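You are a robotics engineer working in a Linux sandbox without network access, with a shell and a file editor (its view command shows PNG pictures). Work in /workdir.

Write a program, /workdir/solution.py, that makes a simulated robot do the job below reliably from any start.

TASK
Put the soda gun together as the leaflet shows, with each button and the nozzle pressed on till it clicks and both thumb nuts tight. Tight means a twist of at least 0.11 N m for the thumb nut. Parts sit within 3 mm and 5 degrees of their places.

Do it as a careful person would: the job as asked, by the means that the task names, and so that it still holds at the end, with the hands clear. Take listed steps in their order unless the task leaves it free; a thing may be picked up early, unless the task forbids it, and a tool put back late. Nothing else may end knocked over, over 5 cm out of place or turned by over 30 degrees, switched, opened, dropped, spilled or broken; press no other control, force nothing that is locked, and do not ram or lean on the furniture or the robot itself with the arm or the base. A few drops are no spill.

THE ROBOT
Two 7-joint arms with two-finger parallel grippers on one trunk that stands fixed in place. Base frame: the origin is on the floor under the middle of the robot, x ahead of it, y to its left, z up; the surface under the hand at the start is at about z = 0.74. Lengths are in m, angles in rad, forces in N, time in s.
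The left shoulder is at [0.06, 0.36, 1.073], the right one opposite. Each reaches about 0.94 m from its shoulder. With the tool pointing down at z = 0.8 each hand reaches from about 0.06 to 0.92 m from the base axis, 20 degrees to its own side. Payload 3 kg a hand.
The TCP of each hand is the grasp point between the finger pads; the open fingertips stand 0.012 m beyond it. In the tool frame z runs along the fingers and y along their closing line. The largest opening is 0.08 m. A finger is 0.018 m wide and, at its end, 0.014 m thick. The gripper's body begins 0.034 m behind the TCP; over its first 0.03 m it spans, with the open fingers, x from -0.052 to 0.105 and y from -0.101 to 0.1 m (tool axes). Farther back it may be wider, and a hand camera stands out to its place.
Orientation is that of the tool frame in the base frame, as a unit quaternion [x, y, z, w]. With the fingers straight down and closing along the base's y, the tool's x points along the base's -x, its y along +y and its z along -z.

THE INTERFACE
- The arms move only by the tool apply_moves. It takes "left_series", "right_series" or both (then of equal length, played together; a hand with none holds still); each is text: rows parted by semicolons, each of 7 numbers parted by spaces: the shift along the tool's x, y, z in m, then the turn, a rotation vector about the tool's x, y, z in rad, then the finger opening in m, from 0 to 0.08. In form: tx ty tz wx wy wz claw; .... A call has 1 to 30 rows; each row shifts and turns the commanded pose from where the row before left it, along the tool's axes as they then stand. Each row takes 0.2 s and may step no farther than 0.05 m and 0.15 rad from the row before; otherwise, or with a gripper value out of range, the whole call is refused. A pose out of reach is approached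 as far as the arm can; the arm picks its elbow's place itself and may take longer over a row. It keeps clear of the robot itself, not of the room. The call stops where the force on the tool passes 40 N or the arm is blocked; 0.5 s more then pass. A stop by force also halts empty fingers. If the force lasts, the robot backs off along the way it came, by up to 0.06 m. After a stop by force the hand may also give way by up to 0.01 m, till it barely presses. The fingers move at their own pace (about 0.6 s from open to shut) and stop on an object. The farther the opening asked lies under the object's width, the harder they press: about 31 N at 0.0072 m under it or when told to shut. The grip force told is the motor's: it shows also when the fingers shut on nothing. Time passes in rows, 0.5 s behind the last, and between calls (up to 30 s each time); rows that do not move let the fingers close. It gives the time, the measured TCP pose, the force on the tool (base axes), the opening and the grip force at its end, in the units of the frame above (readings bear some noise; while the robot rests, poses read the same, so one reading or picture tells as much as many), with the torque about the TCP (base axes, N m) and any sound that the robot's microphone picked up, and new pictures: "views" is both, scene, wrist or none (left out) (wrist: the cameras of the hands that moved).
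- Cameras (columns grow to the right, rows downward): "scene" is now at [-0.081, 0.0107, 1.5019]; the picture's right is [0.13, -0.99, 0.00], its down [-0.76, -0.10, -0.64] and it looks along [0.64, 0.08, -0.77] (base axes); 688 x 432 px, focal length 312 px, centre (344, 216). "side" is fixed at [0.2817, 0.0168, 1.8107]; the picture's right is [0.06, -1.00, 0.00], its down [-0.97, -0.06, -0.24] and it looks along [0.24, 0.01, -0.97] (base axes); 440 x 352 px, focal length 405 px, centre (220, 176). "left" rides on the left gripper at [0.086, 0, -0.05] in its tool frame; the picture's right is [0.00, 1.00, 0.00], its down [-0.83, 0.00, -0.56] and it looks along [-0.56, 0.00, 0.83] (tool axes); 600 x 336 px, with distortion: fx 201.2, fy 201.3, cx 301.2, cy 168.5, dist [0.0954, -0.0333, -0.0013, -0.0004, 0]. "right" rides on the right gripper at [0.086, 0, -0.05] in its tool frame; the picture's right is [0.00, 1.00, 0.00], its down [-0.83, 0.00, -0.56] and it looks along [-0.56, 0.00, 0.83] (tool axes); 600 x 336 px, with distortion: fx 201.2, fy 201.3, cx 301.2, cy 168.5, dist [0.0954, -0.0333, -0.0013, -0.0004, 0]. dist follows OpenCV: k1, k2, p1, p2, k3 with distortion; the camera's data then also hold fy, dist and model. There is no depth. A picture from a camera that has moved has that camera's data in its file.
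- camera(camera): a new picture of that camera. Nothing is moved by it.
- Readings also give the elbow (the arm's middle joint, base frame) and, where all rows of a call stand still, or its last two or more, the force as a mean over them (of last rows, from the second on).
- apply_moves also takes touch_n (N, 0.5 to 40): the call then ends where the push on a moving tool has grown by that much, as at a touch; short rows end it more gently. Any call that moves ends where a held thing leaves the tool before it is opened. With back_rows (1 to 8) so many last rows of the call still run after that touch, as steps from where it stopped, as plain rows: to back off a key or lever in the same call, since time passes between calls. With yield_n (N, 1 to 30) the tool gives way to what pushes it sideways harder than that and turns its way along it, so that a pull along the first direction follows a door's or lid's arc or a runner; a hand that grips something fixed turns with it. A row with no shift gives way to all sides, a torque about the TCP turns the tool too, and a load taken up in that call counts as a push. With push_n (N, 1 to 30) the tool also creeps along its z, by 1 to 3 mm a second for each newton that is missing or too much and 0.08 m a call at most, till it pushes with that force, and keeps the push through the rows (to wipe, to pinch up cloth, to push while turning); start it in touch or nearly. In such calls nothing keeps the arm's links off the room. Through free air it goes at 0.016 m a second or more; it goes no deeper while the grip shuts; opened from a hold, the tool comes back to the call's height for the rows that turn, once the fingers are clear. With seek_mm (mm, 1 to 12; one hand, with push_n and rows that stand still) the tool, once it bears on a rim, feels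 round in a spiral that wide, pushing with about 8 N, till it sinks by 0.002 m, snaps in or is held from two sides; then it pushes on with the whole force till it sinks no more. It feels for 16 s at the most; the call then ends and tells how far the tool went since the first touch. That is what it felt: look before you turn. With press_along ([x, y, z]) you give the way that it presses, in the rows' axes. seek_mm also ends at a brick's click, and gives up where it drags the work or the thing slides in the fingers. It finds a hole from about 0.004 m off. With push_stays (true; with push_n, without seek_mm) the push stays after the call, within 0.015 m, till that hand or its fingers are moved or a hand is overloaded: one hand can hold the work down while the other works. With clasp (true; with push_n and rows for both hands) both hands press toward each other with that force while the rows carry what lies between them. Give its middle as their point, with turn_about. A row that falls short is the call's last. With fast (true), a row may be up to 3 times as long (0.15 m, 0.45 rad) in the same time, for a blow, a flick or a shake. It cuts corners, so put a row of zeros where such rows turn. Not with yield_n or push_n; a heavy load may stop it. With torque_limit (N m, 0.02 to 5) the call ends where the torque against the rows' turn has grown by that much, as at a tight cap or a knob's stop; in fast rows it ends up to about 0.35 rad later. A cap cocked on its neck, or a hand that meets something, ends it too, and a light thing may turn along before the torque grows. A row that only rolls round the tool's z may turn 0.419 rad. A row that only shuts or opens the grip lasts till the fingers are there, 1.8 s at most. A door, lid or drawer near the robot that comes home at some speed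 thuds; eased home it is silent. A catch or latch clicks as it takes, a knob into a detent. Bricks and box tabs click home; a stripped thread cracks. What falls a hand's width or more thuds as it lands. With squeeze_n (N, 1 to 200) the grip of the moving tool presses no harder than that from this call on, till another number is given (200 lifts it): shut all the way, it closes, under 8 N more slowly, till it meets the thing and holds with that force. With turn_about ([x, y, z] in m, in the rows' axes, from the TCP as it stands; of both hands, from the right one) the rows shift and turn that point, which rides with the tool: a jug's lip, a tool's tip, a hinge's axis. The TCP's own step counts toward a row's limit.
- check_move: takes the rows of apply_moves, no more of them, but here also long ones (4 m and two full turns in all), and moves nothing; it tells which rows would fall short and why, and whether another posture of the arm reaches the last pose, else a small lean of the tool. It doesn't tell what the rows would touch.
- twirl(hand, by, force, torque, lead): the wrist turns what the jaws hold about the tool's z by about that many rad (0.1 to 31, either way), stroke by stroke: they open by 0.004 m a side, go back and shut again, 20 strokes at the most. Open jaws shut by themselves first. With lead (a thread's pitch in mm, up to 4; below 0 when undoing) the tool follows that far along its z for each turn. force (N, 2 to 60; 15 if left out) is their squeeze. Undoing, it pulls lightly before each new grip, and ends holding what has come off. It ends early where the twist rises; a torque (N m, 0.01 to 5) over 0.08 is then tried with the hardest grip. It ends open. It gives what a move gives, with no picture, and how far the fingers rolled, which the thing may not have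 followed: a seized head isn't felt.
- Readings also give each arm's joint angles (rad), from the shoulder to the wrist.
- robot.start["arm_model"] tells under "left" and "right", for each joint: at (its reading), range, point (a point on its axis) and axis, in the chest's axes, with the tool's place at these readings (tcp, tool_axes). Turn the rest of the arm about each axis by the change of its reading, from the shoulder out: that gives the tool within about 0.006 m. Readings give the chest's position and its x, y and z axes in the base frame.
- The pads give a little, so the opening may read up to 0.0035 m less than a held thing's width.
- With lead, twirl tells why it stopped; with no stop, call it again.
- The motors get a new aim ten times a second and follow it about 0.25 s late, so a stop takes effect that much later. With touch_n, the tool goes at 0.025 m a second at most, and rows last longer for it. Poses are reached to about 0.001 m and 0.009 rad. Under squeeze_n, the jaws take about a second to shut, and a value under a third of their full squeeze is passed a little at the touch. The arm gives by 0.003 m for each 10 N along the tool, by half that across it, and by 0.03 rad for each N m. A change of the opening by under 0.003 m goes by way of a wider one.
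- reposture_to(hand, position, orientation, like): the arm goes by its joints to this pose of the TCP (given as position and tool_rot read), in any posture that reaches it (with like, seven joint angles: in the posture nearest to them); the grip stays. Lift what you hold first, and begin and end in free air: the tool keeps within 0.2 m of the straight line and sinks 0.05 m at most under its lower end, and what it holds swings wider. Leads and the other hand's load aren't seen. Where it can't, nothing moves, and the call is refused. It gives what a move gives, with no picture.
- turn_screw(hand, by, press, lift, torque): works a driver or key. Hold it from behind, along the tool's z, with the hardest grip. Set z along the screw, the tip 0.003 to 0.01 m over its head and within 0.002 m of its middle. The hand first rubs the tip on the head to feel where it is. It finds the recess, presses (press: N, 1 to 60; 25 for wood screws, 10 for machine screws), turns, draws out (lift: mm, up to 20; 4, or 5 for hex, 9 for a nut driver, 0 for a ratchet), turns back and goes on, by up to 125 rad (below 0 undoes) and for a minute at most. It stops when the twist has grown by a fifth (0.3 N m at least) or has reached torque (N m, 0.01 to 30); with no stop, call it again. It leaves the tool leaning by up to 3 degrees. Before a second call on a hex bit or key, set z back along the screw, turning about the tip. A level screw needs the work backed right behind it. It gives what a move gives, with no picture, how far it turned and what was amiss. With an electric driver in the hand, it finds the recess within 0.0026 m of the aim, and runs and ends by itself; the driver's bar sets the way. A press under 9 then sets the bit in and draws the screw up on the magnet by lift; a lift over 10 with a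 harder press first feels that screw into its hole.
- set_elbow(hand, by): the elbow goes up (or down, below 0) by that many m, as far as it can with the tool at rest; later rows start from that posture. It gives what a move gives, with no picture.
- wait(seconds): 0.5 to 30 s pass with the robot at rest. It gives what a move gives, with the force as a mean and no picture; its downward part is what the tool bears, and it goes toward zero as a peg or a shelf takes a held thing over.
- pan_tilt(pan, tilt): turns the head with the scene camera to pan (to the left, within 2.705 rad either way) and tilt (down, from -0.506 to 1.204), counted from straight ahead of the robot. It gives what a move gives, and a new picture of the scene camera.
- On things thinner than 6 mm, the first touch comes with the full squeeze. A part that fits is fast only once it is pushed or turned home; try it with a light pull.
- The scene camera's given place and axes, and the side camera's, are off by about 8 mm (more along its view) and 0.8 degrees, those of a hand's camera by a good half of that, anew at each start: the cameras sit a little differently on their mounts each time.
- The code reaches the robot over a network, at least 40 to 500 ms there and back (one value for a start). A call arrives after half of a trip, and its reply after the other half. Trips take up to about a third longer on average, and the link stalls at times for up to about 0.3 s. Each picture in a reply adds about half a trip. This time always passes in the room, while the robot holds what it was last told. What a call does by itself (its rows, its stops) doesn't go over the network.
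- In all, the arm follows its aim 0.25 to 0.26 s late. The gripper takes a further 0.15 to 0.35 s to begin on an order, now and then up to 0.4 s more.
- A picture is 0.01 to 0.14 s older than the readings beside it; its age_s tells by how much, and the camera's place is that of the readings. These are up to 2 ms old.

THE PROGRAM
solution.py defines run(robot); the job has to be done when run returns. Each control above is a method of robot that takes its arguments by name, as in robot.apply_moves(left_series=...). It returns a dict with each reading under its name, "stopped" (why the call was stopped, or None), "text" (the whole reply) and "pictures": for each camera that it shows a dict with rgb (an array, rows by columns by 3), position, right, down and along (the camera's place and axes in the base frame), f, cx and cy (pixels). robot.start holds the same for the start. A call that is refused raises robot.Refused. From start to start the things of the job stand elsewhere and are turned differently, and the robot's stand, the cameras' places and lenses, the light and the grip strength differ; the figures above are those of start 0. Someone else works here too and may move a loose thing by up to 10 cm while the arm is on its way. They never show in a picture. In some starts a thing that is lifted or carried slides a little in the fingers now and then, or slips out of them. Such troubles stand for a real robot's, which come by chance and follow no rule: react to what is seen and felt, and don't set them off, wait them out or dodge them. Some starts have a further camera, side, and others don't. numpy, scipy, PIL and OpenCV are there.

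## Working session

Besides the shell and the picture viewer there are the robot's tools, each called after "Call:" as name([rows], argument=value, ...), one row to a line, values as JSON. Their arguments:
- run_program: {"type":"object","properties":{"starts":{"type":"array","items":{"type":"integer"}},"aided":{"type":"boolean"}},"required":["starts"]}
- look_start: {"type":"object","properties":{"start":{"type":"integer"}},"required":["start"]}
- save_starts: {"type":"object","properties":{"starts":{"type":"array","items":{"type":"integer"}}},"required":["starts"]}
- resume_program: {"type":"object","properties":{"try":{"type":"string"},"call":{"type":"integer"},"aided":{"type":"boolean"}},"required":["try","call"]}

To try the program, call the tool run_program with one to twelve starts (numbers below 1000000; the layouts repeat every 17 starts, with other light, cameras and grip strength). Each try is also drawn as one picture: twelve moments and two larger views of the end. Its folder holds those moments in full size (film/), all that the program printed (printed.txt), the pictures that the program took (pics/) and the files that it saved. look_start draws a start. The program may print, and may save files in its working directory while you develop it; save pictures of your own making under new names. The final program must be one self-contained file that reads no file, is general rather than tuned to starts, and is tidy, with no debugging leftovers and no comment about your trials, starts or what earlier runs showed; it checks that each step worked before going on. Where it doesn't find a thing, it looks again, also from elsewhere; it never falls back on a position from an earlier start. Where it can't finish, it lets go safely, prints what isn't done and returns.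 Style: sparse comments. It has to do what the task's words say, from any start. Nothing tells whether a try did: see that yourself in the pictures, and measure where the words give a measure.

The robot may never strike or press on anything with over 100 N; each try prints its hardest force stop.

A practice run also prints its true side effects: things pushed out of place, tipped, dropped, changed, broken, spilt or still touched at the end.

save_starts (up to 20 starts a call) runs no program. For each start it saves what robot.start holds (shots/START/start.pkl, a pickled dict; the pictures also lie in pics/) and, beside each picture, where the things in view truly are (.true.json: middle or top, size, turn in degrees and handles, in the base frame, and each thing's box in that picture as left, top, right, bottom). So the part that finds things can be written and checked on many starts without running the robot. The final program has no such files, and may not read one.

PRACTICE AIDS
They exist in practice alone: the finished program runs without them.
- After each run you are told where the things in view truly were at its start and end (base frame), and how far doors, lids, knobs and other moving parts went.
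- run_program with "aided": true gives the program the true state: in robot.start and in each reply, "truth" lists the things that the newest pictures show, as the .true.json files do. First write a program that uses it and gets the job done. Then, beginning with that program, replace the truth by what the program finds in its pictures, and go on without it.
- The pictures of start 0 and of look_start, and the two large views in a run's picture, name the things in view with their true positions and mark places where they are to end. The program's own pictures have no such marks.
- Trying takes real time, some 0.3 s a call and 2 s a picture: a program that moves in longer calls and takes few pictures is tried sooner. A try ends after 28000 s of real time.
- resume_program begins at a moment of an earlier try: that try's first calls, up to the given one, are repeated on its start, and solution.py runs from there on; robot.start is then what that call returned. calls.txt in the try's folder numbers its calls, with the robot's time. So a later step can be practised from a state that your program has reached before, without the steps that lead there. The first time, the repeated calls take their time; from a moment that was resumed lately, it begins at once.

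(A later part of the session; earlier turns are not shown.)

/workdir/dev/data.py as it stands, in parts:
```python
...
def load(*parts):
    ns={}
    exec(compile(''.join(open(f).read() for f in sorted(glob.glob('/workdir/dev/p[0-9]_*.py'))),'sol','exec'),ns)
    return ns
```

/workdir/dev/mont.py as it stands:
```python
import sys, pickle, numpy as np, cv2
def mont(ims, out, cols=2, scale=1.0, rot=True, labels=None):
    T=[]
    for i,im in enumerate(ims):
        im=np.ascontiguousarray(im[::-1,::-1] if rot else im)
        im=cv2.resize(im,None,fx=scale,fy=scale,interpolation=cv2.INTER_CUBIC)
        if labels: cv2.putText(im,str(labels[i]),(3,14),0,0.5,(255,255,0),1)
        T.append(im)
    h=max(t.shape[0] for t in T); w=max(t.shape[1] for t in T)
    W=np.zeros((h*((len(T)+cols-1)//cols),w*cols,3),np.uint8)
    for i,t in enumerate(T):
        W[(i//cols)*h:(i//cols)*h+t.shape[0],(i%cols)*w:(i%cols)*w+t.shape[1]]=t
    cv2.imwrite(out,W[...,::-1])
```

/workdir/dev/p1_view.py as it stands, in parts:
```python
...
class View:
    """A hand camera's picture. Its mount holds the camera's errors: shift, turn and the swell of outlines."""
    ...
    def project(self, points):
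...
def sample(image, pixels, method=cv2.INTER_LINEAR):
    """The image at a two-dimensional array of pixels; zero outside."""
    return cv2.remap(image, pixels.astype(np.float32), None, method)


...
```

```bash
cd /workdir; ls; ls dev; wc -l dev/p*.py; cat dev/p0_head.py dev/p1_view.py
```

```text
dev
pics
runs
shots
solution.py
start0
v
ba.py
base.py
data.py
e1.py
e2.py
e3.py
e4.py
e5.py
e6.py
e7.py
geo.py
gun0.pkl
gun0b.pkl
guns.pkl
m0_6.npy
m0_9.npy
meas.py
meas2.py
mont.py
p0_head.py
p1_view.py
p2_shape.py
p3_find.py
p4_arm.py
p5_plan.py
scenes.pkl
t1.py
t10.py
t11.py
t12.py
t2.py
t3.py
t4.py
t5.py
t6.py
t7.py
t8.py
t9.py
   47 dev/p0_head.py
   96 dev/p1_view.py
  163 dev/p2_shape.py
  107 dev/p3_find.py
  122 dev/p4_arm.py
  101 dev/p5_plan.py
  636 total
"""Assemble the soda gun: six buttons, the plate, two thumb nuts and the nozzle."""
from collections import namedtuple

import cv2
import numpy as np
from scipy import ndimage
from scipy.optimize import least_squares
from scipy.spatial.transform import Rotation

MM = 0.001
UP = np.array([0.0, 0.0, 1.0])
TABLE = 0.74

# The hand, in its tool frame.
CAMERA_AT = np.array([0.086, 0.0, -0.05])
CAMERA_AXES = np.array([[0.0, -0.8269, -0.5623], [1.0, 0.0, 0.0], [0.0, -0.5623, 0.8269]])
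FINGERTIP = 0.012
OPEN, SHUT = 0.08, 0.0

Pose = namedtuple("Pose", "p yaw pitch")


class Trouble(Exception):
    """A step did not work."""


def spin(yaw):
    return np.array([[np.cos(yaw), -np.sin(yaw), 0], [np.sin(yaw), np.cos(yaw), 0], [0, 0, 1]])


def tool_axes(yaw, pitch):
    """Fingers down. At yaw 0 the camera is on the robot's side; a positive pitch lowers it."""
    return spin(yaw) @ np.array([[-np.cos(pitch), 0, np.sin(pitch)], [0, 1, 0], [-np.sin(pitch), 0, -np.cos(pitch)]])


def wrap(angle, about=0.0):
    return about + (angle - about + np.pi) % (2 * np.pi) - np.pi


def heading(yaw):
    return np.array([np.cos(yaw), np.sin(yaw), 0.0])


def gap(a, b):
    return float(np.hypot(a[0] - b[0], a[1] - b[1]))




# ---------------------------------------------------------------- pictures

WOOD = np.array([1.0, 0.76, 0.5])
ANY = (-999, -998, 998, 999)

# Hue, saturation and brightness against the wood. A span fades in over its first two figures and out over its last two.
COLOURS = {
    "red": ((-12, -2, 11, 17), (0.15, 0.3, 1, 2), ANY),
    "green": ((65, 95, 140, 165), (0.08, 0.2, 1, 2), ANY),
    "blue": ((195, 215, 235, 250), (0.1, 0.25, 1, 2), ANY),
    "yellow": ((38, 43, 52, 62), (0.25, 0.45, 1, 2), ANY),
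    "white": (ANY, (-2, -1, 0.18, 0.36), (0.4, 0.7, 8, 9)),
    "orange": ((13, 19, 25, 29), (0.3, 0.55, 1, 2), ANY),
    "nut": ((31, 36, 56, 66), (0.4, 0.68, 1, 2), ANY),
    "plate": (ANY, (-2, -1, 0.15, 0.33), (0.25, 0.45, 8, 9)),
    "nozzle": (ANY, (-2, -1, 0.15, 0.4), (-2, -1, 0.7, 1.1)),
    "grey": (ANY, (-2, -1, 0.1, 0.45), ANY),
    "wood": ((21, 27, 35, 41), (0.15, 0.27, 0.66, 0.8), (0.1, 0.2, 8, 9)),
}


class View:
    """A hand camera's picture. Its mount holds the camera's errors: shift, turn and the swell of outlines."""

    def __init__(self, picture, opening, mount):
        self.rgb = np.asarray(picture["rgb"], np.float32)
        self.given_at = np.array(picture["position"], float)
        axes = np.array([picture["right"], picture["down"], picture["along"]], float).T
        self.given_axes = Rotation.from_matrix(axes).as_matrix()
        self.focal = np.array([picture["f"], picture.get("fy", picture["f"])], float)
        self.centre = np.array([picture["cx"], picture["cy"]], float) - 0.5
        self.dist = np.array(picture.get("dist", np.zeros(5)), float)
        self.tool_axes = Rotation.from_matrix(self.given_axes @ CAMERA_AXES.T).as_matrix()
        self.tool_at = self.given_at - self.tool_axes @ CAMERA_AT
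        self.mount = mount
        self.follow_mount()

        self.clear = np.ones(self.rgb.shape[:2], np.float32)
        for solid in finger_solids(opening):
            corners = self.project(solid @ self.tool_axes.T + self.tool_at)
            cv2.fillConvexPoly(self.clear, cv2.convexHull(corners.astype(np.int32)), 0)

        # Colours are measured against the table's wood, which takes out the light and the camera's cast.
        smooth = cv2.GaussianBlur(self.rgb, (0, 0), 0.6) + 3
        hsv = cv2.cvtColor(smooth, cv2.COLOR_RGB2HSV)
        warm = (abs(hsv[..., 0] - 30) < 18) & (hsv[..., 1] > 0.3) & (hsv[..., 2] > 30)
        wood = np.median(smooth[warm] / smooth[warm][:, 1:2], 0) * np.median(smooth[warm][:, 1]) if warm.any() else WOOD * 99
        hue, saturation, light = cv2.split(cv2.cvtColor(np.float32(smooth * WOOD / wood), cv2.COLOR_RGB2HSV))
        self.channels, self.layers = ((hue + 30) % 360 - 30, saturation, light), {}

    def layer(self, name):
        """How well each pixel matches the named colour, from 0 to 1."""
        if name not in self.layers:
            matches = [np.interp(c, span, (0, 1, 1, 0)) for c, span in zip(self.channels, COLOURS[name])]
            self.layers[name] = np.prod(matches, 0).astype(np.float32)
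        return self.layers[name]

    def follow_mount(self):
        self.at = self.given_at + self.given_axes @ self.mount[:3]
        self.axes = self.given_axes @ Rotation.from_rotvec(self.mount[3:6]).as_matrix()

    def flat(self, points):
        local = (points - self.at) @ self.axes
        return local[..., :2] / np.maximum(local[..., 2:], 1e-3)

    def project(self, points):
        flat = self.flat(points)
        x, y = flat[..., 0], flat[..., 1]
        k1, k2, p1, p2, k3 = self.dist
        r2 = np.minimum(x * x + y * y, 3.0)
        gain = 1 + r2 * (k1 + r2 * (k2 + r2 * k3))
        bent = np.stack([x * gain + 2 * p1 * x * y + p2 * (r2 + 2 * x * x),
                         y * gain + 2 * p2 * x * y + p1 * (r2 + 2 * y * y)], -1)
        return bent * self.focal + self.centre

    def on_plane(self, pixel, z):
        lens = np.array([[self.focal[0], 0, self.centre[0]], [0, self.focal[1], self.centre[1]], [0, 0, 1]])
        flat = cv2.undistortPoints(np.array(pixel, float).reshape(1, 1, 2), lens, self.dist)[0, 0]
        ray = self.axes @ np.append(flat, 1.0)
        return self.at + ray * (z - self.at[2]) / min(ray[2], -1e-3)


def sample(image, pixels, method=cv2.INTER_LINEAR):
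    """The image at a two-dimensional array of pixels; zero outside."""
    return cv2.remap(image, pixels.astype(np.float32), None, method)


def finger_solids(opening):
    def section(depth, inner, outer, z, side):
        return [(x, side * (opening / 2 + y), z) for x in (depth, -depth) for y in (inner, outer)]

    for side in (1, -1):
        yield np.array(section(0.012, -0.004, 0.016, 0.014, side) + section(0.012, -0.004, 0.018, -0.012, side))
        yield np.array(section(0.012, -0.002, 0.018, -0.008, side) + section(0.02, 0.012, 0.05, -0.05, side))
```

```bash
cd /workdir; cat dev/p2_shape.py dev/p3_find.py
```

```text
# ---------------------------------------------------------------- shapes (sizes in mm)

def ring(radius, z, u=0.0, v=0.0):
    angles = np.linspace(0, 2 * np.pi, 40, endpoint=False)
    return np.c_[u + radius * np.cos(angles), v + radius * np.sin(angles), np.full(40, z)] * MM


def post(*profile):
    return np.vstack([ring(radius, z) for radius, z in profile])


def rod(height, *profile):
    return post(*profile)[:, [2, 0, 1]] + UP * height * MM


def block(us, vs, zs):
    return np.array([(u, v, z) for u in us for v in vs for z in zs]) * MM


def pad(u, v, *profile):
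    return np.vstack([ring(radius, z, i * u, j * v) for i in (1, -1) for j in (1, -1) for radius, z in profile])


# A shape is convex solids whose outline is seen, solids that only hide it, and the rims of holes.
Shape = namedtuple("Shape", "solids hiding holes", defaults=([], []))

# In the gun's frame u runs to the spigot and v to the right of that; seats are in the leaflet's order.
SEATS = {"red": (26, -13), "green": (0, -13), "blue": (-26, -13),
         "yellow": (26, 13), "white": (0, 13), "orange": (-26, 13)}
STUDS = [(55, 0), (-55, 0)]

GUN = Shape([pad(56, 18, (9, 28), (11.1, 29), (12, 31), (12, 63), (11.1, 65), (9, 66)),
             rod(47, (11, 68), (11, 81), (10, 82)),
             rod(47, (17.9, -68), (16.8, -160), (14.5, -176)),
             rod(47, (20.1, -119.5), (20.1, -134)),
             block((49.6, -169.3), (35.6, -35.6), (0, 6)),
             block((18.9, 41.9), (58, -58), (0, 6)),
             block((-138.2, -161.4), (58, -58), (0, 6))],
            [rod(47, (14, -170), (14, -210)), block((-140, -120), (26, -26), (0, 35)),
             block((-55, 40), (26, -26), (0, 30))] + [post((2.6, 67), (2.6, 82)) + [u * MM, 0, 0] for u, _ in STUDS])
BUTTON = Shape([post((7.75, 1), (7.75, 16), (6.8, 17)), post((9.5, 0), (9.5, 1.5))])
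NUT = Shape([post((10.3, 10), (11, 10.7), (11, 19.3), (10.3, 20)), post((5.7, 0), (5.7, 10))])
PLATE = Shape([block((66, -66), (29, -29), (6.5, 9))],
              [block((66, -66), (side * 29, side * 25), (0, 6.5)) for side in (1, -1)],
              [ring(8.4, 9, *seat) for seat in SEATS.values()] + [ring(3.1, 9, *stud) for stud in STUDS])
NOZZLE = Shape([rod(25.5, (16.3, -27), (16.3, 3.5), (10.4, 27))])


class Thing:
    """A shape standing at a place."""

    def __init__(self, shape, p, yaw=0.0):
        self.shape, self.p, self.yaw = shape, np.array(p, float), yaw

    def world(self, points):
        return points @ spin(self.yaw).T + self.p

    def local(self, points):
        return (points - self.p) @ spin(self.yaw)

    def point(self, u, v, z):
        return self.world(np.array([u, v, z]) * MM)


def outline(view, thing, others=()):
    """Points of the thing's visible outline (in its own frame), their pixels and outward normals."""
    def hull(owner, solid):
        flat = view.flat(owner.world(solid)) * view.focal
        order = cv2.convexHull(flat.astype(np.float32), returnPoints=False)[:, 0]
        return solid[order], flat[order]

    shape = thing.shape
    rims = [hull(thing, solid) for solid in shape.solids + shape.holes]
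    covers = [hull(owner, solid)[1] for owner in (thing, *others) for solid in owner.shape.solids + owner.shape.hiding]
    found = []
    for index, (corners, flat) in enumerate(rims):
        is_hole = index >= len(shape.solids)
        lengths = np.linalg.norm(np.roll(flat, -1, 0) - flat, axis=1) + 1e-9
        ends = np.cumsum(lengths)
        along = np.linspace(0, ends[-1], min(int(ends[-1] / 2) + 1, 200), endpoint=False)
        side = np.searchsorted(ends, along, "right")
        runs = np.roll(corners, -1, 0)[side] - corners[side]
        points = corners[side] + runs * (1 + (along - ends[side]) / lengths[side])[:, None]
        spots = view.flat(thing.world(points)) * view.focal
        free = np.ones(len(points), bool)
        for other, cover in enumerate(covers):
            own = other < len(shape.solids) + len(shape.hiding)
            if not (own and (is_hole or other == index)):
                sides = np.roll(cover, -1, 0) - cover
                out = np.c_[sides[:, 1], -sides[:, 0]] / (np.linalg.norm(sides, axis=1)[:, None] + 1e-9)
                free &= (spots @ out.T - (cover * out).sum(1)).max(1) > (1.0 if own else 3.0)
        pixels = view.project(thing.world(points))
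        ahead = view.project(thing.world(points + runs * 1e-3)) - pixels
        normals = np.c_[ahead[:, 1], -ahead[:, 0]] / (np.linalg.norm(ahead, axis=1)[:, None] + 1e-12)
        free &= sample(view.clear, (pixels[:, None] + normals[:, None] * [[-3], [3]])).min(1) > 0.99
        found.append((points[free], pixels[free], normals[free] * (-1 if is_hole else 1)))
    return [np.vstack(column) for column in zip(*found)]


def edges(image, pixels, normals, reach):
    """How far along each normal the nearest strong edge lies, and how strong it is."""
    steps = np.arange(-reach - 1, reach + 1.01, 0.25)
    line = pixels[:, None] + steps[:, None] * normals[:, None]
    aside = normals[:, None, ::-1] * [1, -1]
    profile = np.atleast_3d(sum(sample(image, line + k * aside, cv2.INTER_CUBIC) for k in (-1, 0, 1)) / 3)
    slope, steps = np.linalg.norm(profile[:, 6:] - profile[:, :-6], axis=2), steps[3:-3]
    rows = np.arange(len(pixels))
    peak = np.argmax((slope * np.exp(-0.5 * (steps / reach) ** 2))[:, 1:-1], 1) + 1
    for _ in range(3):
        peak = np.clip(peak + np.sign(slope[rows, peak + 1] - slope[rows, peak - 1]).astype(int)
                       * (np.maximum(slope[rows, peak + 1], slope[rows, peak - 1]) > slope[rows, peak]),
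                       1, len(steps) - 2)
    before, top, after = (slope[rows, peak + k] for k in (-1, 0, 1))
    between = np.clip(0.5 * (before - after) / np.minimum(before - 2 * top + after, -1e-6), -1, 1)
    return steps[peak] + 0.25 * between, top


def fit(views, thing, layer, reaches, others=(), mounts=(), lifted=False):
    """Moves the thing (and the given camera mounts) till its outline lies on the pictures' edges,
    first those of the named layer, then the fine ones. Returns the share of the outline that does."""
    def apply(values):
        thing.p, thing.yaw = values[:3].copy(), values[3]
        for index, mount in enumerate(mounts):
            mount[:] = values[4 + 7 * index:11 + 7 * index]
        for view in views:
            view.follow_mount()

    def misses(values, seen, softness):
        apply(values)
        off = np.concatenate([(((view.project(thing.world(points)) - goals) * normals).sum(1) + view.mount[6]) * weights
                              for view, points, goals, normals, weights in seen])
        return np.r_[np.sign(off) * np.sqrt(np.log1p((off / softness) ** 2)), (values - expected) / spread]

    expected = np.r_[thing.p, thing.yaw, np.zeros(7 * len(mounts))]
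    spread = np.r_[0.02, 0.02, 0.02 if lifted else 1e-6, 0.2, ([0.001] * 3 + [0.002] * 3 + [0.1]) * len(mounts)]
    share = 0.0
    for reach in reaches:
        seen, hits = [], []
        for view in views:
            points, pixels, normals = outline(view, thing, others)
            if len(points) > 5:
                off, strength = edges(view.layer(layer) * 100 if reach > 2.5 else view.rgb, pixels, normals, reach)
                seen.append((view, points, pixels + normals * off[:, None], normals, np.clip(strength / 25, 0, 1)))
                hits.append((abs(off - view.mount[6]) < 1) & (strength > 6))
        if not seen:
            return 0.0
        share = np.concatenate(hits).mean()
        values = np.r_[thing.p, thing.yaw, np.ravel(mounts)]
        apply(least_squares(misses, values, x_scale=spread, args=(seen, max(0.4, reach / 5)), max_nfev=8).x)
    return share


def contrast(views, thing, layer, others=()):
    """How much stronger the layer is just inside the thing's outline than just outside."""
    results = []
    for view in views:
        _, pixels, normals = outline(view, thing, others)
        if len(pixels) > max(8, 0.4 * len(outline(view, thing)[0])):
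            across = sample(view.layer(layer), pixels[:, None] + normals[:, None] * [[-3], [-1.5], [1.5], [3]])
            results.append(across[:, :2].mean() - across[:, 2:].mean())
    return sum(results) / max(len(results), min(len(views), 3))


# ---------------------------------------------------------------- finding things

CELL = 0.002


def grid_over(xs, ys):
    return np.dstack(np.meshgrid(np.arange(*xs, CELL), np.arange(*ys, CELL), 0.0, indexing="ij"))


GRID = grid_over((0.3, 1.06), (-0.54, 0.7))


def from_above(views, layer, height, grid=GRID):
    """Each view's layer on a level plane over the table, masked where it is not seen."""
    maps = []
    for view in views:
        pixels = view.project(grid + UP * (TABLE + height))
        maps.append(np.where(sample(view.clear, pixels) > 0.99, sample(view.layer(layer), pixels), np.nan))
    return np.ma.masked_invalid(maps)


def heights_of(things, grid=GRID):
    """How high the things stand over the table, cell by cell."""
    heights = np.zeros(grid.shape[:2], np.float32)
    solids = [thing.world(solid) for thing in things for solid in thing.shape.solids + thing.shape.hiding]
    for solid in sorted(solids, key=lambda points: points[:, 2].max()):
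        corners = (solid - grid[0, 0])[:, 1::-1] / CELL * 16
        cv2.fillConvexPoly(heights, cv2.convexHull(corners.astype(np.int32)), solid[:, 2].max() - TABLE, shift=4)
    return heights


def distance_to(cells):
    return cv2.distanceTransform(np.uint8(~cells), cv2.DIST_L2, 3) * CELL


def stencil(shape, yaw):
    """Weights that set the shape's footprint against a band around it."""
    half = int(np.linalg.norm(np.vstack(shape.solids)[:, :2], axis=1).max() / CELL) + 7
    inside = np.zeros((2 * half + 1,) * 2, np.uint8)
    for index, solid in enumerate(shape.solids + shape.holes):
        corners = ((solid @ spin(yaw).T)[:, 1::-1] / CELL + half) * 16
        cv2.fillConvexPoly(inside, cv2.convexHull(corners.astype(np.int32)), int(index < len(shape.solids)), shift=4)
    band = (inside == 0) & (distance_to(inside > 0) <= 0.009)
    return (inside / inside.sum() - band / band.sum()).astype(np.float32)


def peaks(image, shape, yaws, grid=GRID):
    """The few places where the shape's footprint stands out most in a map: (score, place, yaw)."""
    scores = np.array([cv2.filter2D(image.astype(np.float32), -1, stencil(shape, yaw)) for yaw in yaws])
    best = scores.max(0)
    cells = np.argwhere((best == ndimage.maximum_filter(best, 11)) & (best > 0.15))
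    cells = sorted(map(tuple, cells), key=lambda cell: -best[cell])[:4]
    return [(best[cell], grid[cell] + UP * TABLE, yaws[scores[:, cell[0], cell[1]].argmax()]) for cell in cells]


def find_gun(views):
    maps = from_above(views, "grey", 0.047)
    image = maps.min(0).filled(0) * (maps.count(0) > 2)
    best, rating = None, 0.08
    for score, place, yaw in peaks(image, Shape(GUN.solids[:4]), np.radians(np.arange(0, 360, 5))):
        gun = Thing(GUN, place, yaw)
        score *= fit(views, gun, "grey", (10, 8, 6, 4, 3, 2.5))
        if score > rating:
            best, rating = gun, score
    return best


def find_part(views, kind, others, clutter, grid=GRID):
    """The best match for a part of that kind, by its colour and its outline; None if there is no fair one."""
    shape, height, yaws = SEARCHES.get(kind, (BUTTON, 0.01, [0]))
    maps = from_above(views, kind, height, grid)
    image = maps.sum(0).filled(0) / np.maximum(maps.count(0), min(len(views), 3))
    image[heights_of(others, grid) > 0] = 0
    best, rating = None, 0.12
    for score, place, yaw in peaks(image, shape, yaws, grid):
        if clutter[tuple(np.clip((place - GRID[0, 0])[:2] // CELL, 0, np.array(clutter.shape) - 1).astype(int))] > 0:
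            continue
        for start in (yaw, yaw + np.pi) if kind == "nozzle" else (yaw,):
            thing = Thing(shape, place, start)
            share = fit(views, thing, kind, (4, 3, 2, 1.5), others)
            match = score * contrast(views, thing, kind, others) * (share if len(yaws) > 1 else 1)
            DEBUG.append((kind, round(float(score), 2), round(float(share), 2), round(float(match), 2), thing.p[:2].round(4).tolist()))
            if match > rating and gap(thing.p, place) < 0.012:
                best, rating = thing, match
    return best


DEBUG = []
SEARCHES = {"nut": (NUT, 0.015, [0]),
            "plate": (PLATE, 0.009, np.radians(np.arange(0, 180, 5))),
            "nozzle": (NOZZLE, 0.026, np.radians(np.arange(0, 360, 10)))}


def map_leaflets(views, gun):
    """Heights of the leaflets, which lean back from their front edge."""
    paper = from_above(views, "plate", 0.0).mean(0).filled(0) > 0.6
    paper = ndimage.binary_opening(paper & (heights_of([gun]) == 0) & (GRID[..., 0] > 0.6), np.ones((3, 75)))
    return np.minimum(1.4 * CELL * np.cumsum(np.maximum.accumulate(paper, 0), 0), 0.27)


def map_strangers(views, known):
    """Heights of whatever stands on the table apart from the known cells."""
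    solid = from_above(views, "wood", 0.03).max(0).filled(1) < 0.6
    solid = ndimage.binary_opening(solid & (distance_to(known) > 0.035) & (GRID[..., 0] > 0.4), np.ones((3, 3)))
    return 0.07 * (distance_to(solid) < 0.008)
```

```bash
cd /workdir; cat dev/p4_arm.py dev/p5_plan.py dev/e7.py dev/data.py dev/t12.py
```

```text
# ---------------------------------------------------------------- arms

STILL = np.zeros(6)


class Link:
    """The robot and its newest reply."""

    def __init__(self, robot):
        self.robot, self.reply = robot, robot.start

    def call(self, name, **arguments):
        try:
            self.reply = getattr(self.robot, name)(**arguments)
        except self.robot.Refused as refusal:
            raise Trouble(f"refused: {refusal}") from refusal
        return self.reply


class Arm:
    """One arm, steered from its measured pose."""

    def __init__(self, link, side):
        self.link, self.side = link, side
        self.sign = 1 if side == "left" else -1
        self.shoulder = np.array([0.06, 0.36 * self.sign, 1.073])
        self.rest = Pose(np.array([0.34, 0.38 * self.sign, 1.06]), 0.0, 0.0)
        self.claw = OPEN
        self.mount = np.zeros(7)
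        self.offset, self.skew = np.zeros(3), np.eye(3)

    def read(self, name):
        return np.array(self.link.reply[f"{self.side}_{name}"], float)

    @property
    def at(self):
        return self.read("position") + self.offset

    @property
    def axes(self):
        return self.skew @ Rotation.from_quat(self.read("tool_rot")).as_matrix()

    @property
    def width(self):
        return float(self.read("gripper_width"))

    @property
    def pose(self):
        axes = self.axes
        wrist_yaw = self.bearing(self.at) + self.sign * self.read("joint angles")[6]
        yaw = wrap(np.arctan2(-axes[0, 1], axes[1, 1]), wrist_yaw)
        return Pose(self.at, yaw, float(np.arctan2(-axes[2, 0], -axes[2, 2])))

    def bearing(self, p):
        return float(np.arctan2(p[1] - self.shoulder[1], p[0] - self.shoulder[0]))

    def twist(self, pose):
        """About what the last joint reads in that pose; it goes from -3.65 to 2.08."""
        return wrap(self.sign * (pose.yaw - self.bearing(pose.p)), -np.pi / 4)

    def spare_reach(self, pose):
        fingers = tool_axes(pose.yaw, pose.pitch)[:, 2]
        flange = pose.p - 0.207 * fingers - self.shoulder
        along = flange @ fingers
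        return 0.719 - np.hypot(along, np.linalg.norm(flange - along * fingers) - 0.088)

    def within_reach(self, pose):
        """The pose, drawn toward the shoulder as far as needed."""
        return pose._replace(p=pose.p + heading(self.bearing(pose.p)) * min(self.spare_reach(pose) - 0.02, 0))

    def way_to(self, goal, step):
        start = self.pose
        turn = self.bearing(goal.p) + self.sign * self.twist(goal) - start.yaw
        count = int(np.linalg.norm(goal.p - start.p) / step + np.hypot(turn, goal.pitch - start.pitch) / 0.13) + 1
        return [Pose(start.p + share * (goal.p - start.p), start.yaw + share * turn,
                     start.pitch + share * (goal.pitch - start.pitch)) for share in np.arange(1, count + 1) / count]

    def play(self, rows, **options):
        series = "; ".join(" ".join(f"{v:.5f}" for v in (*row, self.claw)) for row in rows)
        return self.link.call("apply_moves", **{f"{self.side}_series": series}, **options)

    def move(self, goal, step=0.04, **options):
        """Goes in a straight line and comes to rest."""
        at, axes, rows = self.at, self.axes, []
        for pose in self.way_to(goal, step):
            ahead = tool_axes(pose.yaw, pose.pitch)
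            rows.append([*axes.T @ (pose.p - at), *Rotation.from_matrix(axes.T @ ahead).as_rotvec()])
            at, axes = pose.p, ahead
        rows.append(STILL)
        for first in range(0, len(rows), 30):
            stopped = self.play(rows[first:first + 30], **options)["stopped"]
            if stopped:
                raise Trouble(f"the {self.side} arm was stopped: {stopped}")

    def miss(self, goal):
        turn = Rotation.from_matrix(self.axes.T @ tool_axes(goal.yaw, goal.pitch)).magnitude()
        return max(np.linalg.norm(goal.p - self.at), 0.06 * turn)

    def go(self, goal, within=0.006, **options):
        """Moves, and corrects what is left."""
        for _ in range(8 if within < 0.002 else 3):
            if self.miss(goal) < within:
                return
            self.move(goal, **options)
        if self.miss(goal) > within + 0.002:
            raise Trouble(f"the {self.side} arm does not reach {goal.p.round(3)}")

    def set_claw(self, opening):
        self.claw = opening
        self.play([STILL])

    def look(self):
        picture = self.play([STILL], views="wrist")["pictures"].get(self.side)
        if picture is None:
            picture = self.link.robot.camera(camera=self.side)["pictures"][self.side]
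        view = View(picture, self.width, self.mount)
        # A picture tells the pose more finely than the readings do.
        self.offset = view.tool_at - self.read("position")
        self.skew = view.tool_axes @ Rotation.from_quat(self.read("tool_rot")).as_matrix().T
        return view


# ---------------------------------------------------------------- choosing grips

# How a part is held: the width read on it, the opening on the way to it, the TCP's place ahead of and over
# the part's foot, and the hand's pitch.
Hold = namedtuple("Hold", "width opening ahead height pitch")
Plan = namedtuple("Plan", "arm hold take put")
PITCHES = (0, 0.1, -0.1, 0.2, -0.2, 0.3, -0.3, 0.4, -0.4, -0.5)


def holds_for(kind):
    if kind == "nozzle":
        return [Hold(0.0303, 0.056, 0.003, 0.0325, pitch) for pitch in (0.42, 0.36)]
    if kind == "plate":
        return [Hold(0.057, OPEN, ahead, 0.015 + 0.009 * abs(pitch), pitch)
                for pitch in PITCHES[:7] for ahead in (0, 0.02, -0.02)]
    if kind == "nut":
        return [Hold(0.021, 0.042, 0, 0.0185, pitch) for pitch in PITCHES]
    return [Hold(0.0145, 0.036, 0, 0.016 + 0.006 * abs(pitch), pitch) for pitch in PITCHES]


def yaws_for(kind, seated):
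    """The hand's yaws against the part's. Over the gun a button is held aslant, between its neighbours."""
    if kind in ("nozzle", "plate"):
        return [np.pi] if kind == "nozzle" else [0, np.pi]
    return np.radians(np.arange(45, 360, 90) if seated and kind != "nut" else np.arange(0, 360, 10))


def hand_on(thing, hold, yaw):
    return Pose(thing.p + heading(yaw) * hold.ahead + UP * hold.height, yaw, hold.pitch)


def points_near(heights, p):
    cells = (np.linalg.norm(GRID[..., :2] - p[:2], axis=2) < 0.2) & (heights > 0)
    cells[1::2] = cells[:, 1::2] = False
    tops = GRID[cells] + UP * (TABLE + heights[cells, None])
    points = np.vstack([tops - UP * depth for depth in (0, 0.02, 0.04)])
    return points[points[:, 2] > TABLE]


def clearance(points, pose, opening, inner=0.0):
    """The hand's distance from the points and of its body from the table."""
    axes = tool_axes(pose.yaw, pose.pitch)
    x, y, z = ((points - pose.p) @ axes).T
    least = 0.05
    for back, front, wide, lead in [(-0.009, 0.009, opening / 2 + 0.014, FINGERTIP),
                                    (-0.012, 0.012, opening / 2 + 0.03, -0.012),
                                    (-0.052, 0.105, 0.1, -0.034), (-0.06, 0.115, 0.105, -0.064)]:
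        outside = np.array([np.maximum(back - x, x - front), abs(y) - wide, z - lead])
        distances = np.linalg.norm(np.maximum(outside, 0), axis=0) + np.minimum(outside.max(0), 0)
        least = distances.min(initial=least)
        if lead < 0:
            least = min(least, *(pose.p[2] + axes[2] @ (end, 0, lead) - TABLE for end in (back, front)))
    return least


def best_pose(arm, thing, hold, yaws, points, opening):
    """The most comfortable pose of that arm on the thing, and its cost; a cost of 1 or more rules it out."""
    best = (np.inf, None)
    for yaw in yaws:
        pose = hand_on(thing, hold, thing.yaw + yaw)
        cost = (np.interp(arm.spare_reach(pose), (0.003, 0.008, 0.02, 0.06), (1, 0.4, 0.05, 0))
                + np.interp(arm.twist(pose), (-3.3, -2.6, -0.3, 1.5, 1.9), (1, 0.05, 0, 0.04, 1)))
        if cost < min(best[0], 1):
            cost += np.interp(clearance(points, pose, opening), (0.001, 0.004, 0.01, 0.025), (1, 0.4, 0.08, 0))
            best = min(best, (cost, pose), key=lambda pair: pair[0])
    return best


def choose_plan(arms, kind, part, target, heights, target_heights, seated):
    """The best way for one arm to bring the part to the target, and its cost."""
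    around, beyond = points_near(heights, part.p), points_near(target_heights, target.p)
    best = (1.0, None)
    for hold in holds_for(kind):
        base = 0 if kind == "nozzle" else abs(hold.pitch) * (1.0 if seated else 0.5) + 3 * abs(hold.ahead)
        if kind == "nut" and seated and hold.pitch:
            continue
        for arm in arms:
            if base < best[0]:
                put_cost, put = best_pose(arm, target, hold, yaws_for(kind, seated), beyond, hold.opening)
                if base + put_cost < best[0]:
                    take_cost, take = best_pose(arm, part, hold, yaws_for(kind, False), around, hold.opening)
                    if base + put_cost + take_cost < best[0]:
                        best = (base + put_cost + take_cost, Plan(arm, hold, take, put))
    return best


def seat_of(gun, name):
    """The part as it stands when it is home."""
    if name == "nozzle":
        return Thing(NOZZLE, gun.point(95, 0, 21.5), gun.yaw)
    if name == "plate":
        return Thing(PLATE, gun.point(0, 0, 66), gun.yaw)
    if name in SEATS:
        return Thing(BUTTON, gun.point(*SEATS[name], 67.5), gun.yaw)
    return Thing(NUT, gun.point(*STUDS[NUTS.index(name)], 75), gun.yaw)


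NUTS = ["front nut", "rear nut"]
ORDER = [*SEATS, "plate", *NUTS, "nozzle"]

import pickle
def run(robot):
    link = Link(robot)
    L, R = Arm(link, 'left'), Arm(link, 'right')
    out = []
    R.go(Pose(np.array([0.5, -0.08, 1.0]), 0, 0))
    L.go(Pose(np.array([0.5, 0.17, 1.07]), -np.pi/2, 0.75))
    for yaw, pitch, w in [(0, 0, .08), (0, 0, .036), (0.785, 0, .036), (1.57, 0, .036), (1.57, 0, .08), (1.57, 0, 0.0145), (1.57, 1.2, .036), (0, 0, .036), (-0.785, 0, .036), (-1.4, 0, .036)]:
        R.claw = w
        R.move(Pose(np.array([0.5, -0.08 + 0.06 * (pitch > 0), 1.0]), yaw, pitch))
        R.play([STILL] * 3)
        v = L.look()
        out.append(dict(pic=link.reply['pictures']['left'], width=R.width, at=R.at, axes=R.axes))
    pickle.dump(out, open('shots.pkl', 'wb'))
import sys, glob, pickle, json, numpy as np, cv2
sys.path.insert(0,'/workdir/dev')
from mont import mont
np.set_printoptions(suppress=True,linewidth=200,precision=4)
def survey(s):
    return pickle.load(open(glob.glob(f'/workdir/runs/00[789]_start{s}/shots.pkl')[0],'rb'))
def truth(s):
    T={}
    for sh in survey(s):
        for t in sh['truth']:
            T[(t['name'],round(t['centre'][0],2),round(t['centre'][1],2))]=t
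    return list(T.values())
def load(*parts):
    ns={}
    exec(compile(''.join(open(f).read() for f in sorted(glob.glob('/workdir/dev/p[0-9]_*.py'))),'sol','exec'),ns)
    return ns
from data import *
import time
S=load(); globals().update(S)
SC=pickle.load(open('dev/scenes.pkl','rb'))
arms=[Arm(None,'right'),Arm(None,'left')]
for s,(p,yaw,P,cl) in SC.items():
    t0=time.time()
    gun=Thing(GUN,p,yaw); fitted=[]
    L={n:Thing(seat_of(gun,n).shape,*v) for n,v in P.items()}
    line=f'{s} '
    for n in ORDER:
        part=L.pop(n); seat=seat_of(gun,n)
        H=np.maximum(cl,heights_of([gun,*fitted,*L.values()])); H2=np.maximum(cl,heights_of(L.values()))
        c,pl=choose_plan(arms,n.split()[-1],part,seat,H,H2,True)
        if pl is None or c>.3:
            c2,p2=choose_plan(arms,n.split()[-1],part,Thing(part.shape,[.5,0,.74],np.pi/2),H,H*0,False)
            line+=f"{n[:3]}:{c:.2f}{pl and (pl.arm.side[0],pl.hold.pitch)}/relay {c2:.2f}{p2 and (p2.arm.side[0],p2.hold.pitch)} "
        else: line+=f"{n[:3]}:{pl.arm.side[0]}{pl.hold.pitch or ''} "
        fitted.append(seat)
    print(line,round(time.time()-t0,1))
```

```bash
cd /workdir; cat dev/mont.py; cat > dev/t13.py <<'EOF'
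from data import *
sh=pickle.load(open('runs/010_start17/shots.pkl','rb'))
ims=[np.asarray(s['pic']['rgb']) for s in sh]
print([ (round(s['width'],4), s['at'].round(3)) for s in sh])
rows=[np.hstack(ims[i:i+2]) for i in range(0,10,2)]
cv2.imwrite('v/a.png',np.vstack(rows)[...,::-1])
EOF
python3 dev/t13.py
```

```text
import sys, pickle, numpy as np, cv2
def mont(ims, out, cols=2, scale=1.0, rot=True, labels=None):
    T=[]
    for i,im in enumerate(ims):
        im=np.ascontiguousarray(im[::-1,::-1] if rot else im)
        im=cv2.resize(im,None,fx=scale,fy=scale,interpolation=cv2.INTER_CUBIC)
        if labels: cv2.putText(im,str(labels[i]),(3,14),0,0.5,(255,255,0),1)
        T.append(im)
    h=max(t.shape[0] for t in T); w=max(t.shape[1] for t in T)
    W=np.zeros((h*((len(T)+cols-1)//cols),w*cols,3),np.uint8)
    for i,t in enumerate(T):
        W[(i//cols)*h:(i//cols)*h+t.shape[0],(i%cols)*w:(i%cols)*w+t.shape[1]]=t
    cv2.imwrite(out,W[...,::-1])
[(0.0801, array([ 0.5  , -0.079,  0.999])), (0.0355, array([ 0.501, -0.079,  1.001])), (0.0355, array([ 0.5 , -0.08,  1.  ])), (0.0355, array([ 0.5 , -0.08,  1.  ])), (0.0796, array([ 0.5 , -0.08,  1.  ])), (0.0141, array([ 0.5 , -0.08,  1.  ])), (0.0364, array([ 0.5 , -0.02,  1.  ])), (0.0364, array([ 0.498, -0.08 ,  1.001])), (0.0364, array([ 0.501, -0.08 ,  1.   ])), (0.0364, array([ 0.5 , -0.08,  1.  ]))]
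```

View /workdir/v/a.png

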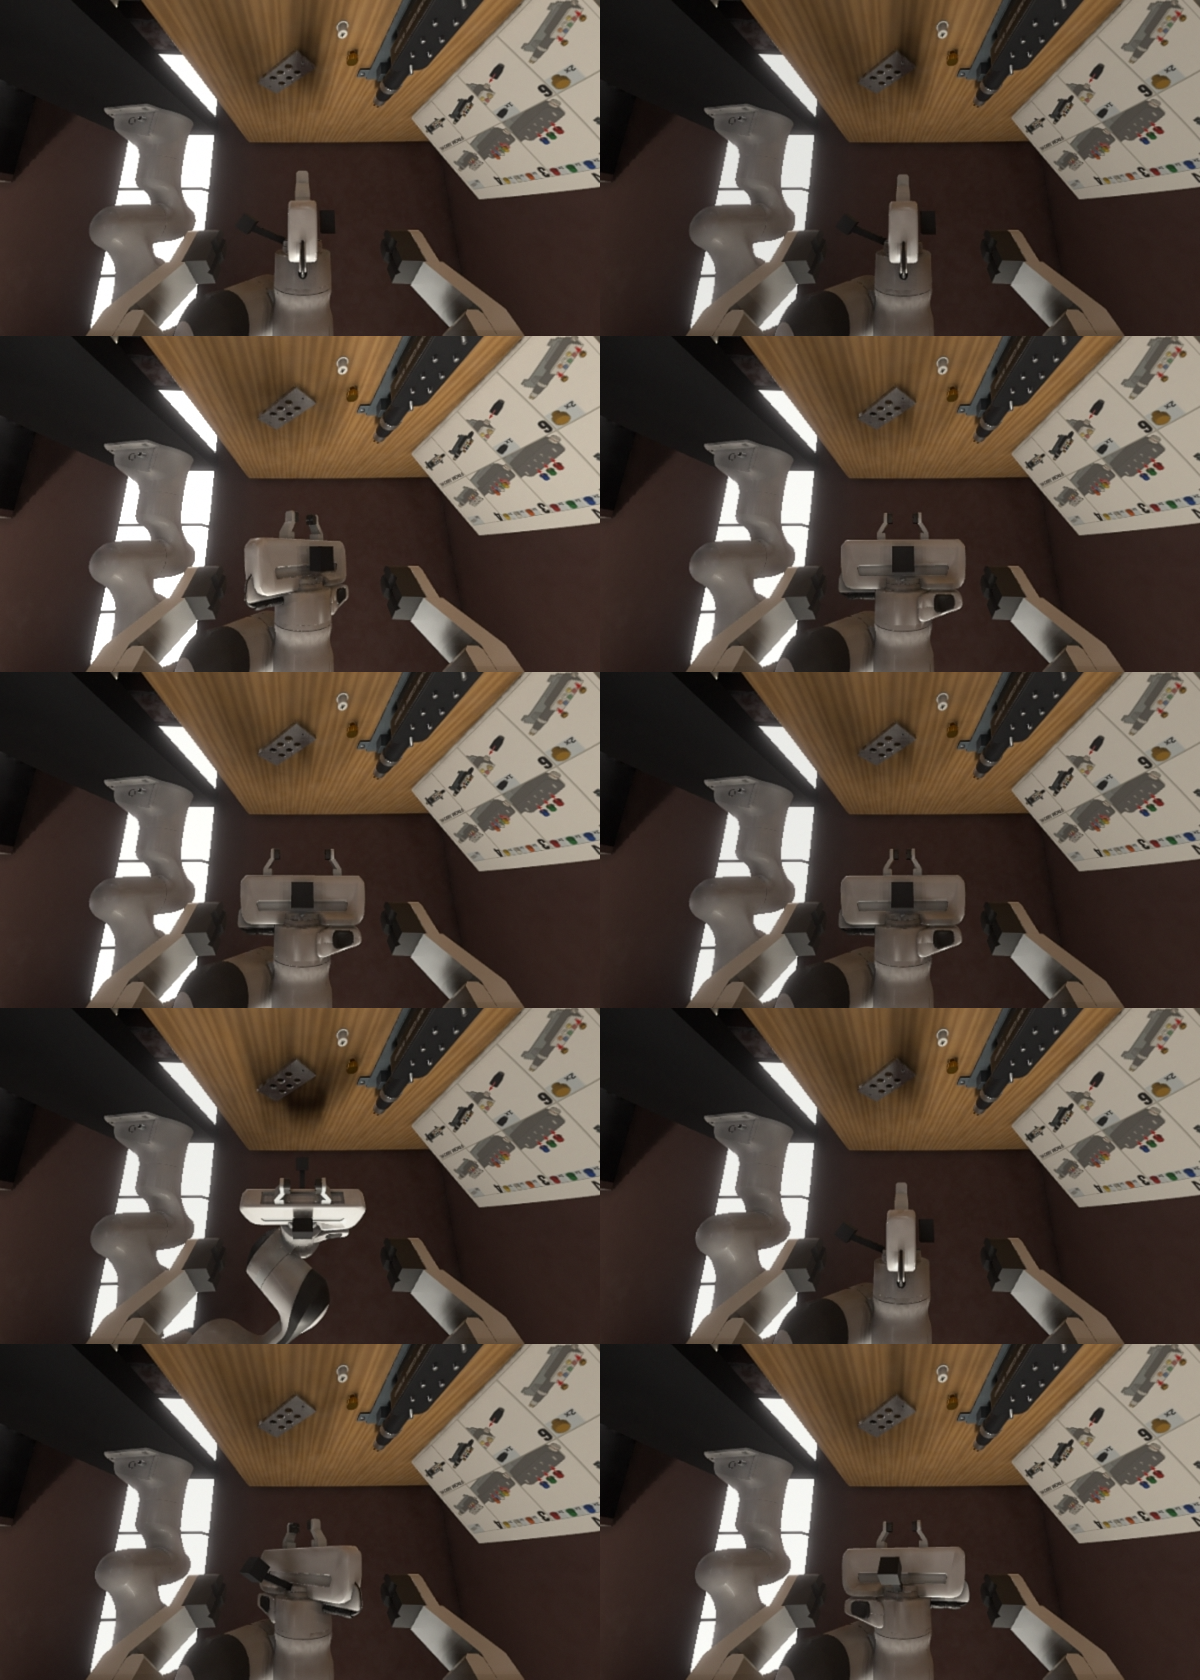

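```bash
cd /workdir; cat > dev/t13.py <<'EOF'
from data import *
S=load(); globals().update(S)
sh=pickle.load(open('runs/010_start17/shots.pkl','rb'))
G=pickle.load(open('dev/guns.pkl','rb'))
m=G[17][2]['left']
def rect(i,plane,off):
    s=sh[i]; v=View(s['pic'],.08,m)
    a=np.arange(-.13,.13,.0003); z=np.arange(-.15,.03,.0003)
    Z,A=np.meshgrid(z,a,indexing='ij')
    P=np.dstack([A,np.full_like(A,off),Z]) if plane=='xz' else np.dstack([np.full_like(A,off),A,Z])
    im=sample(v.rgb,v.project(P@s['axes'].T+s['at']),cv2.INTER_CUBIC)
    im=np.uint8(np.clip(255*(np.clip(im,0,255)/255)**.55,0,255)).copy()
    for k in range(-120,121,20):
        c=int((k/1000+.13)/.0003); cv2.line(im,(c,0),(c,600),(0,255,0) if k==0 else (0,110,110),1); cv2.putText(im,str(k),(c+1,590),0,.4,(255,255,0),1)
    for k in range(-140,21,20):
        c=int((k/1000+.15)/.0003); cv2.line(im,(0,c),(900,c),(0,255,0) if k==0 else (0,110,110),1); cv2.putText(im,str(k),(1,c-2),0,.4,(255,255,0),1)
    return im
mont([rect(1,'xz',0),rect(1,'xz',.09),rect(3,'yz',-.0),rect(9,'yz',.086)],'v/a.png',rot=False)
EOF
python3 dev/t13.py
```

```text
(no output)
```

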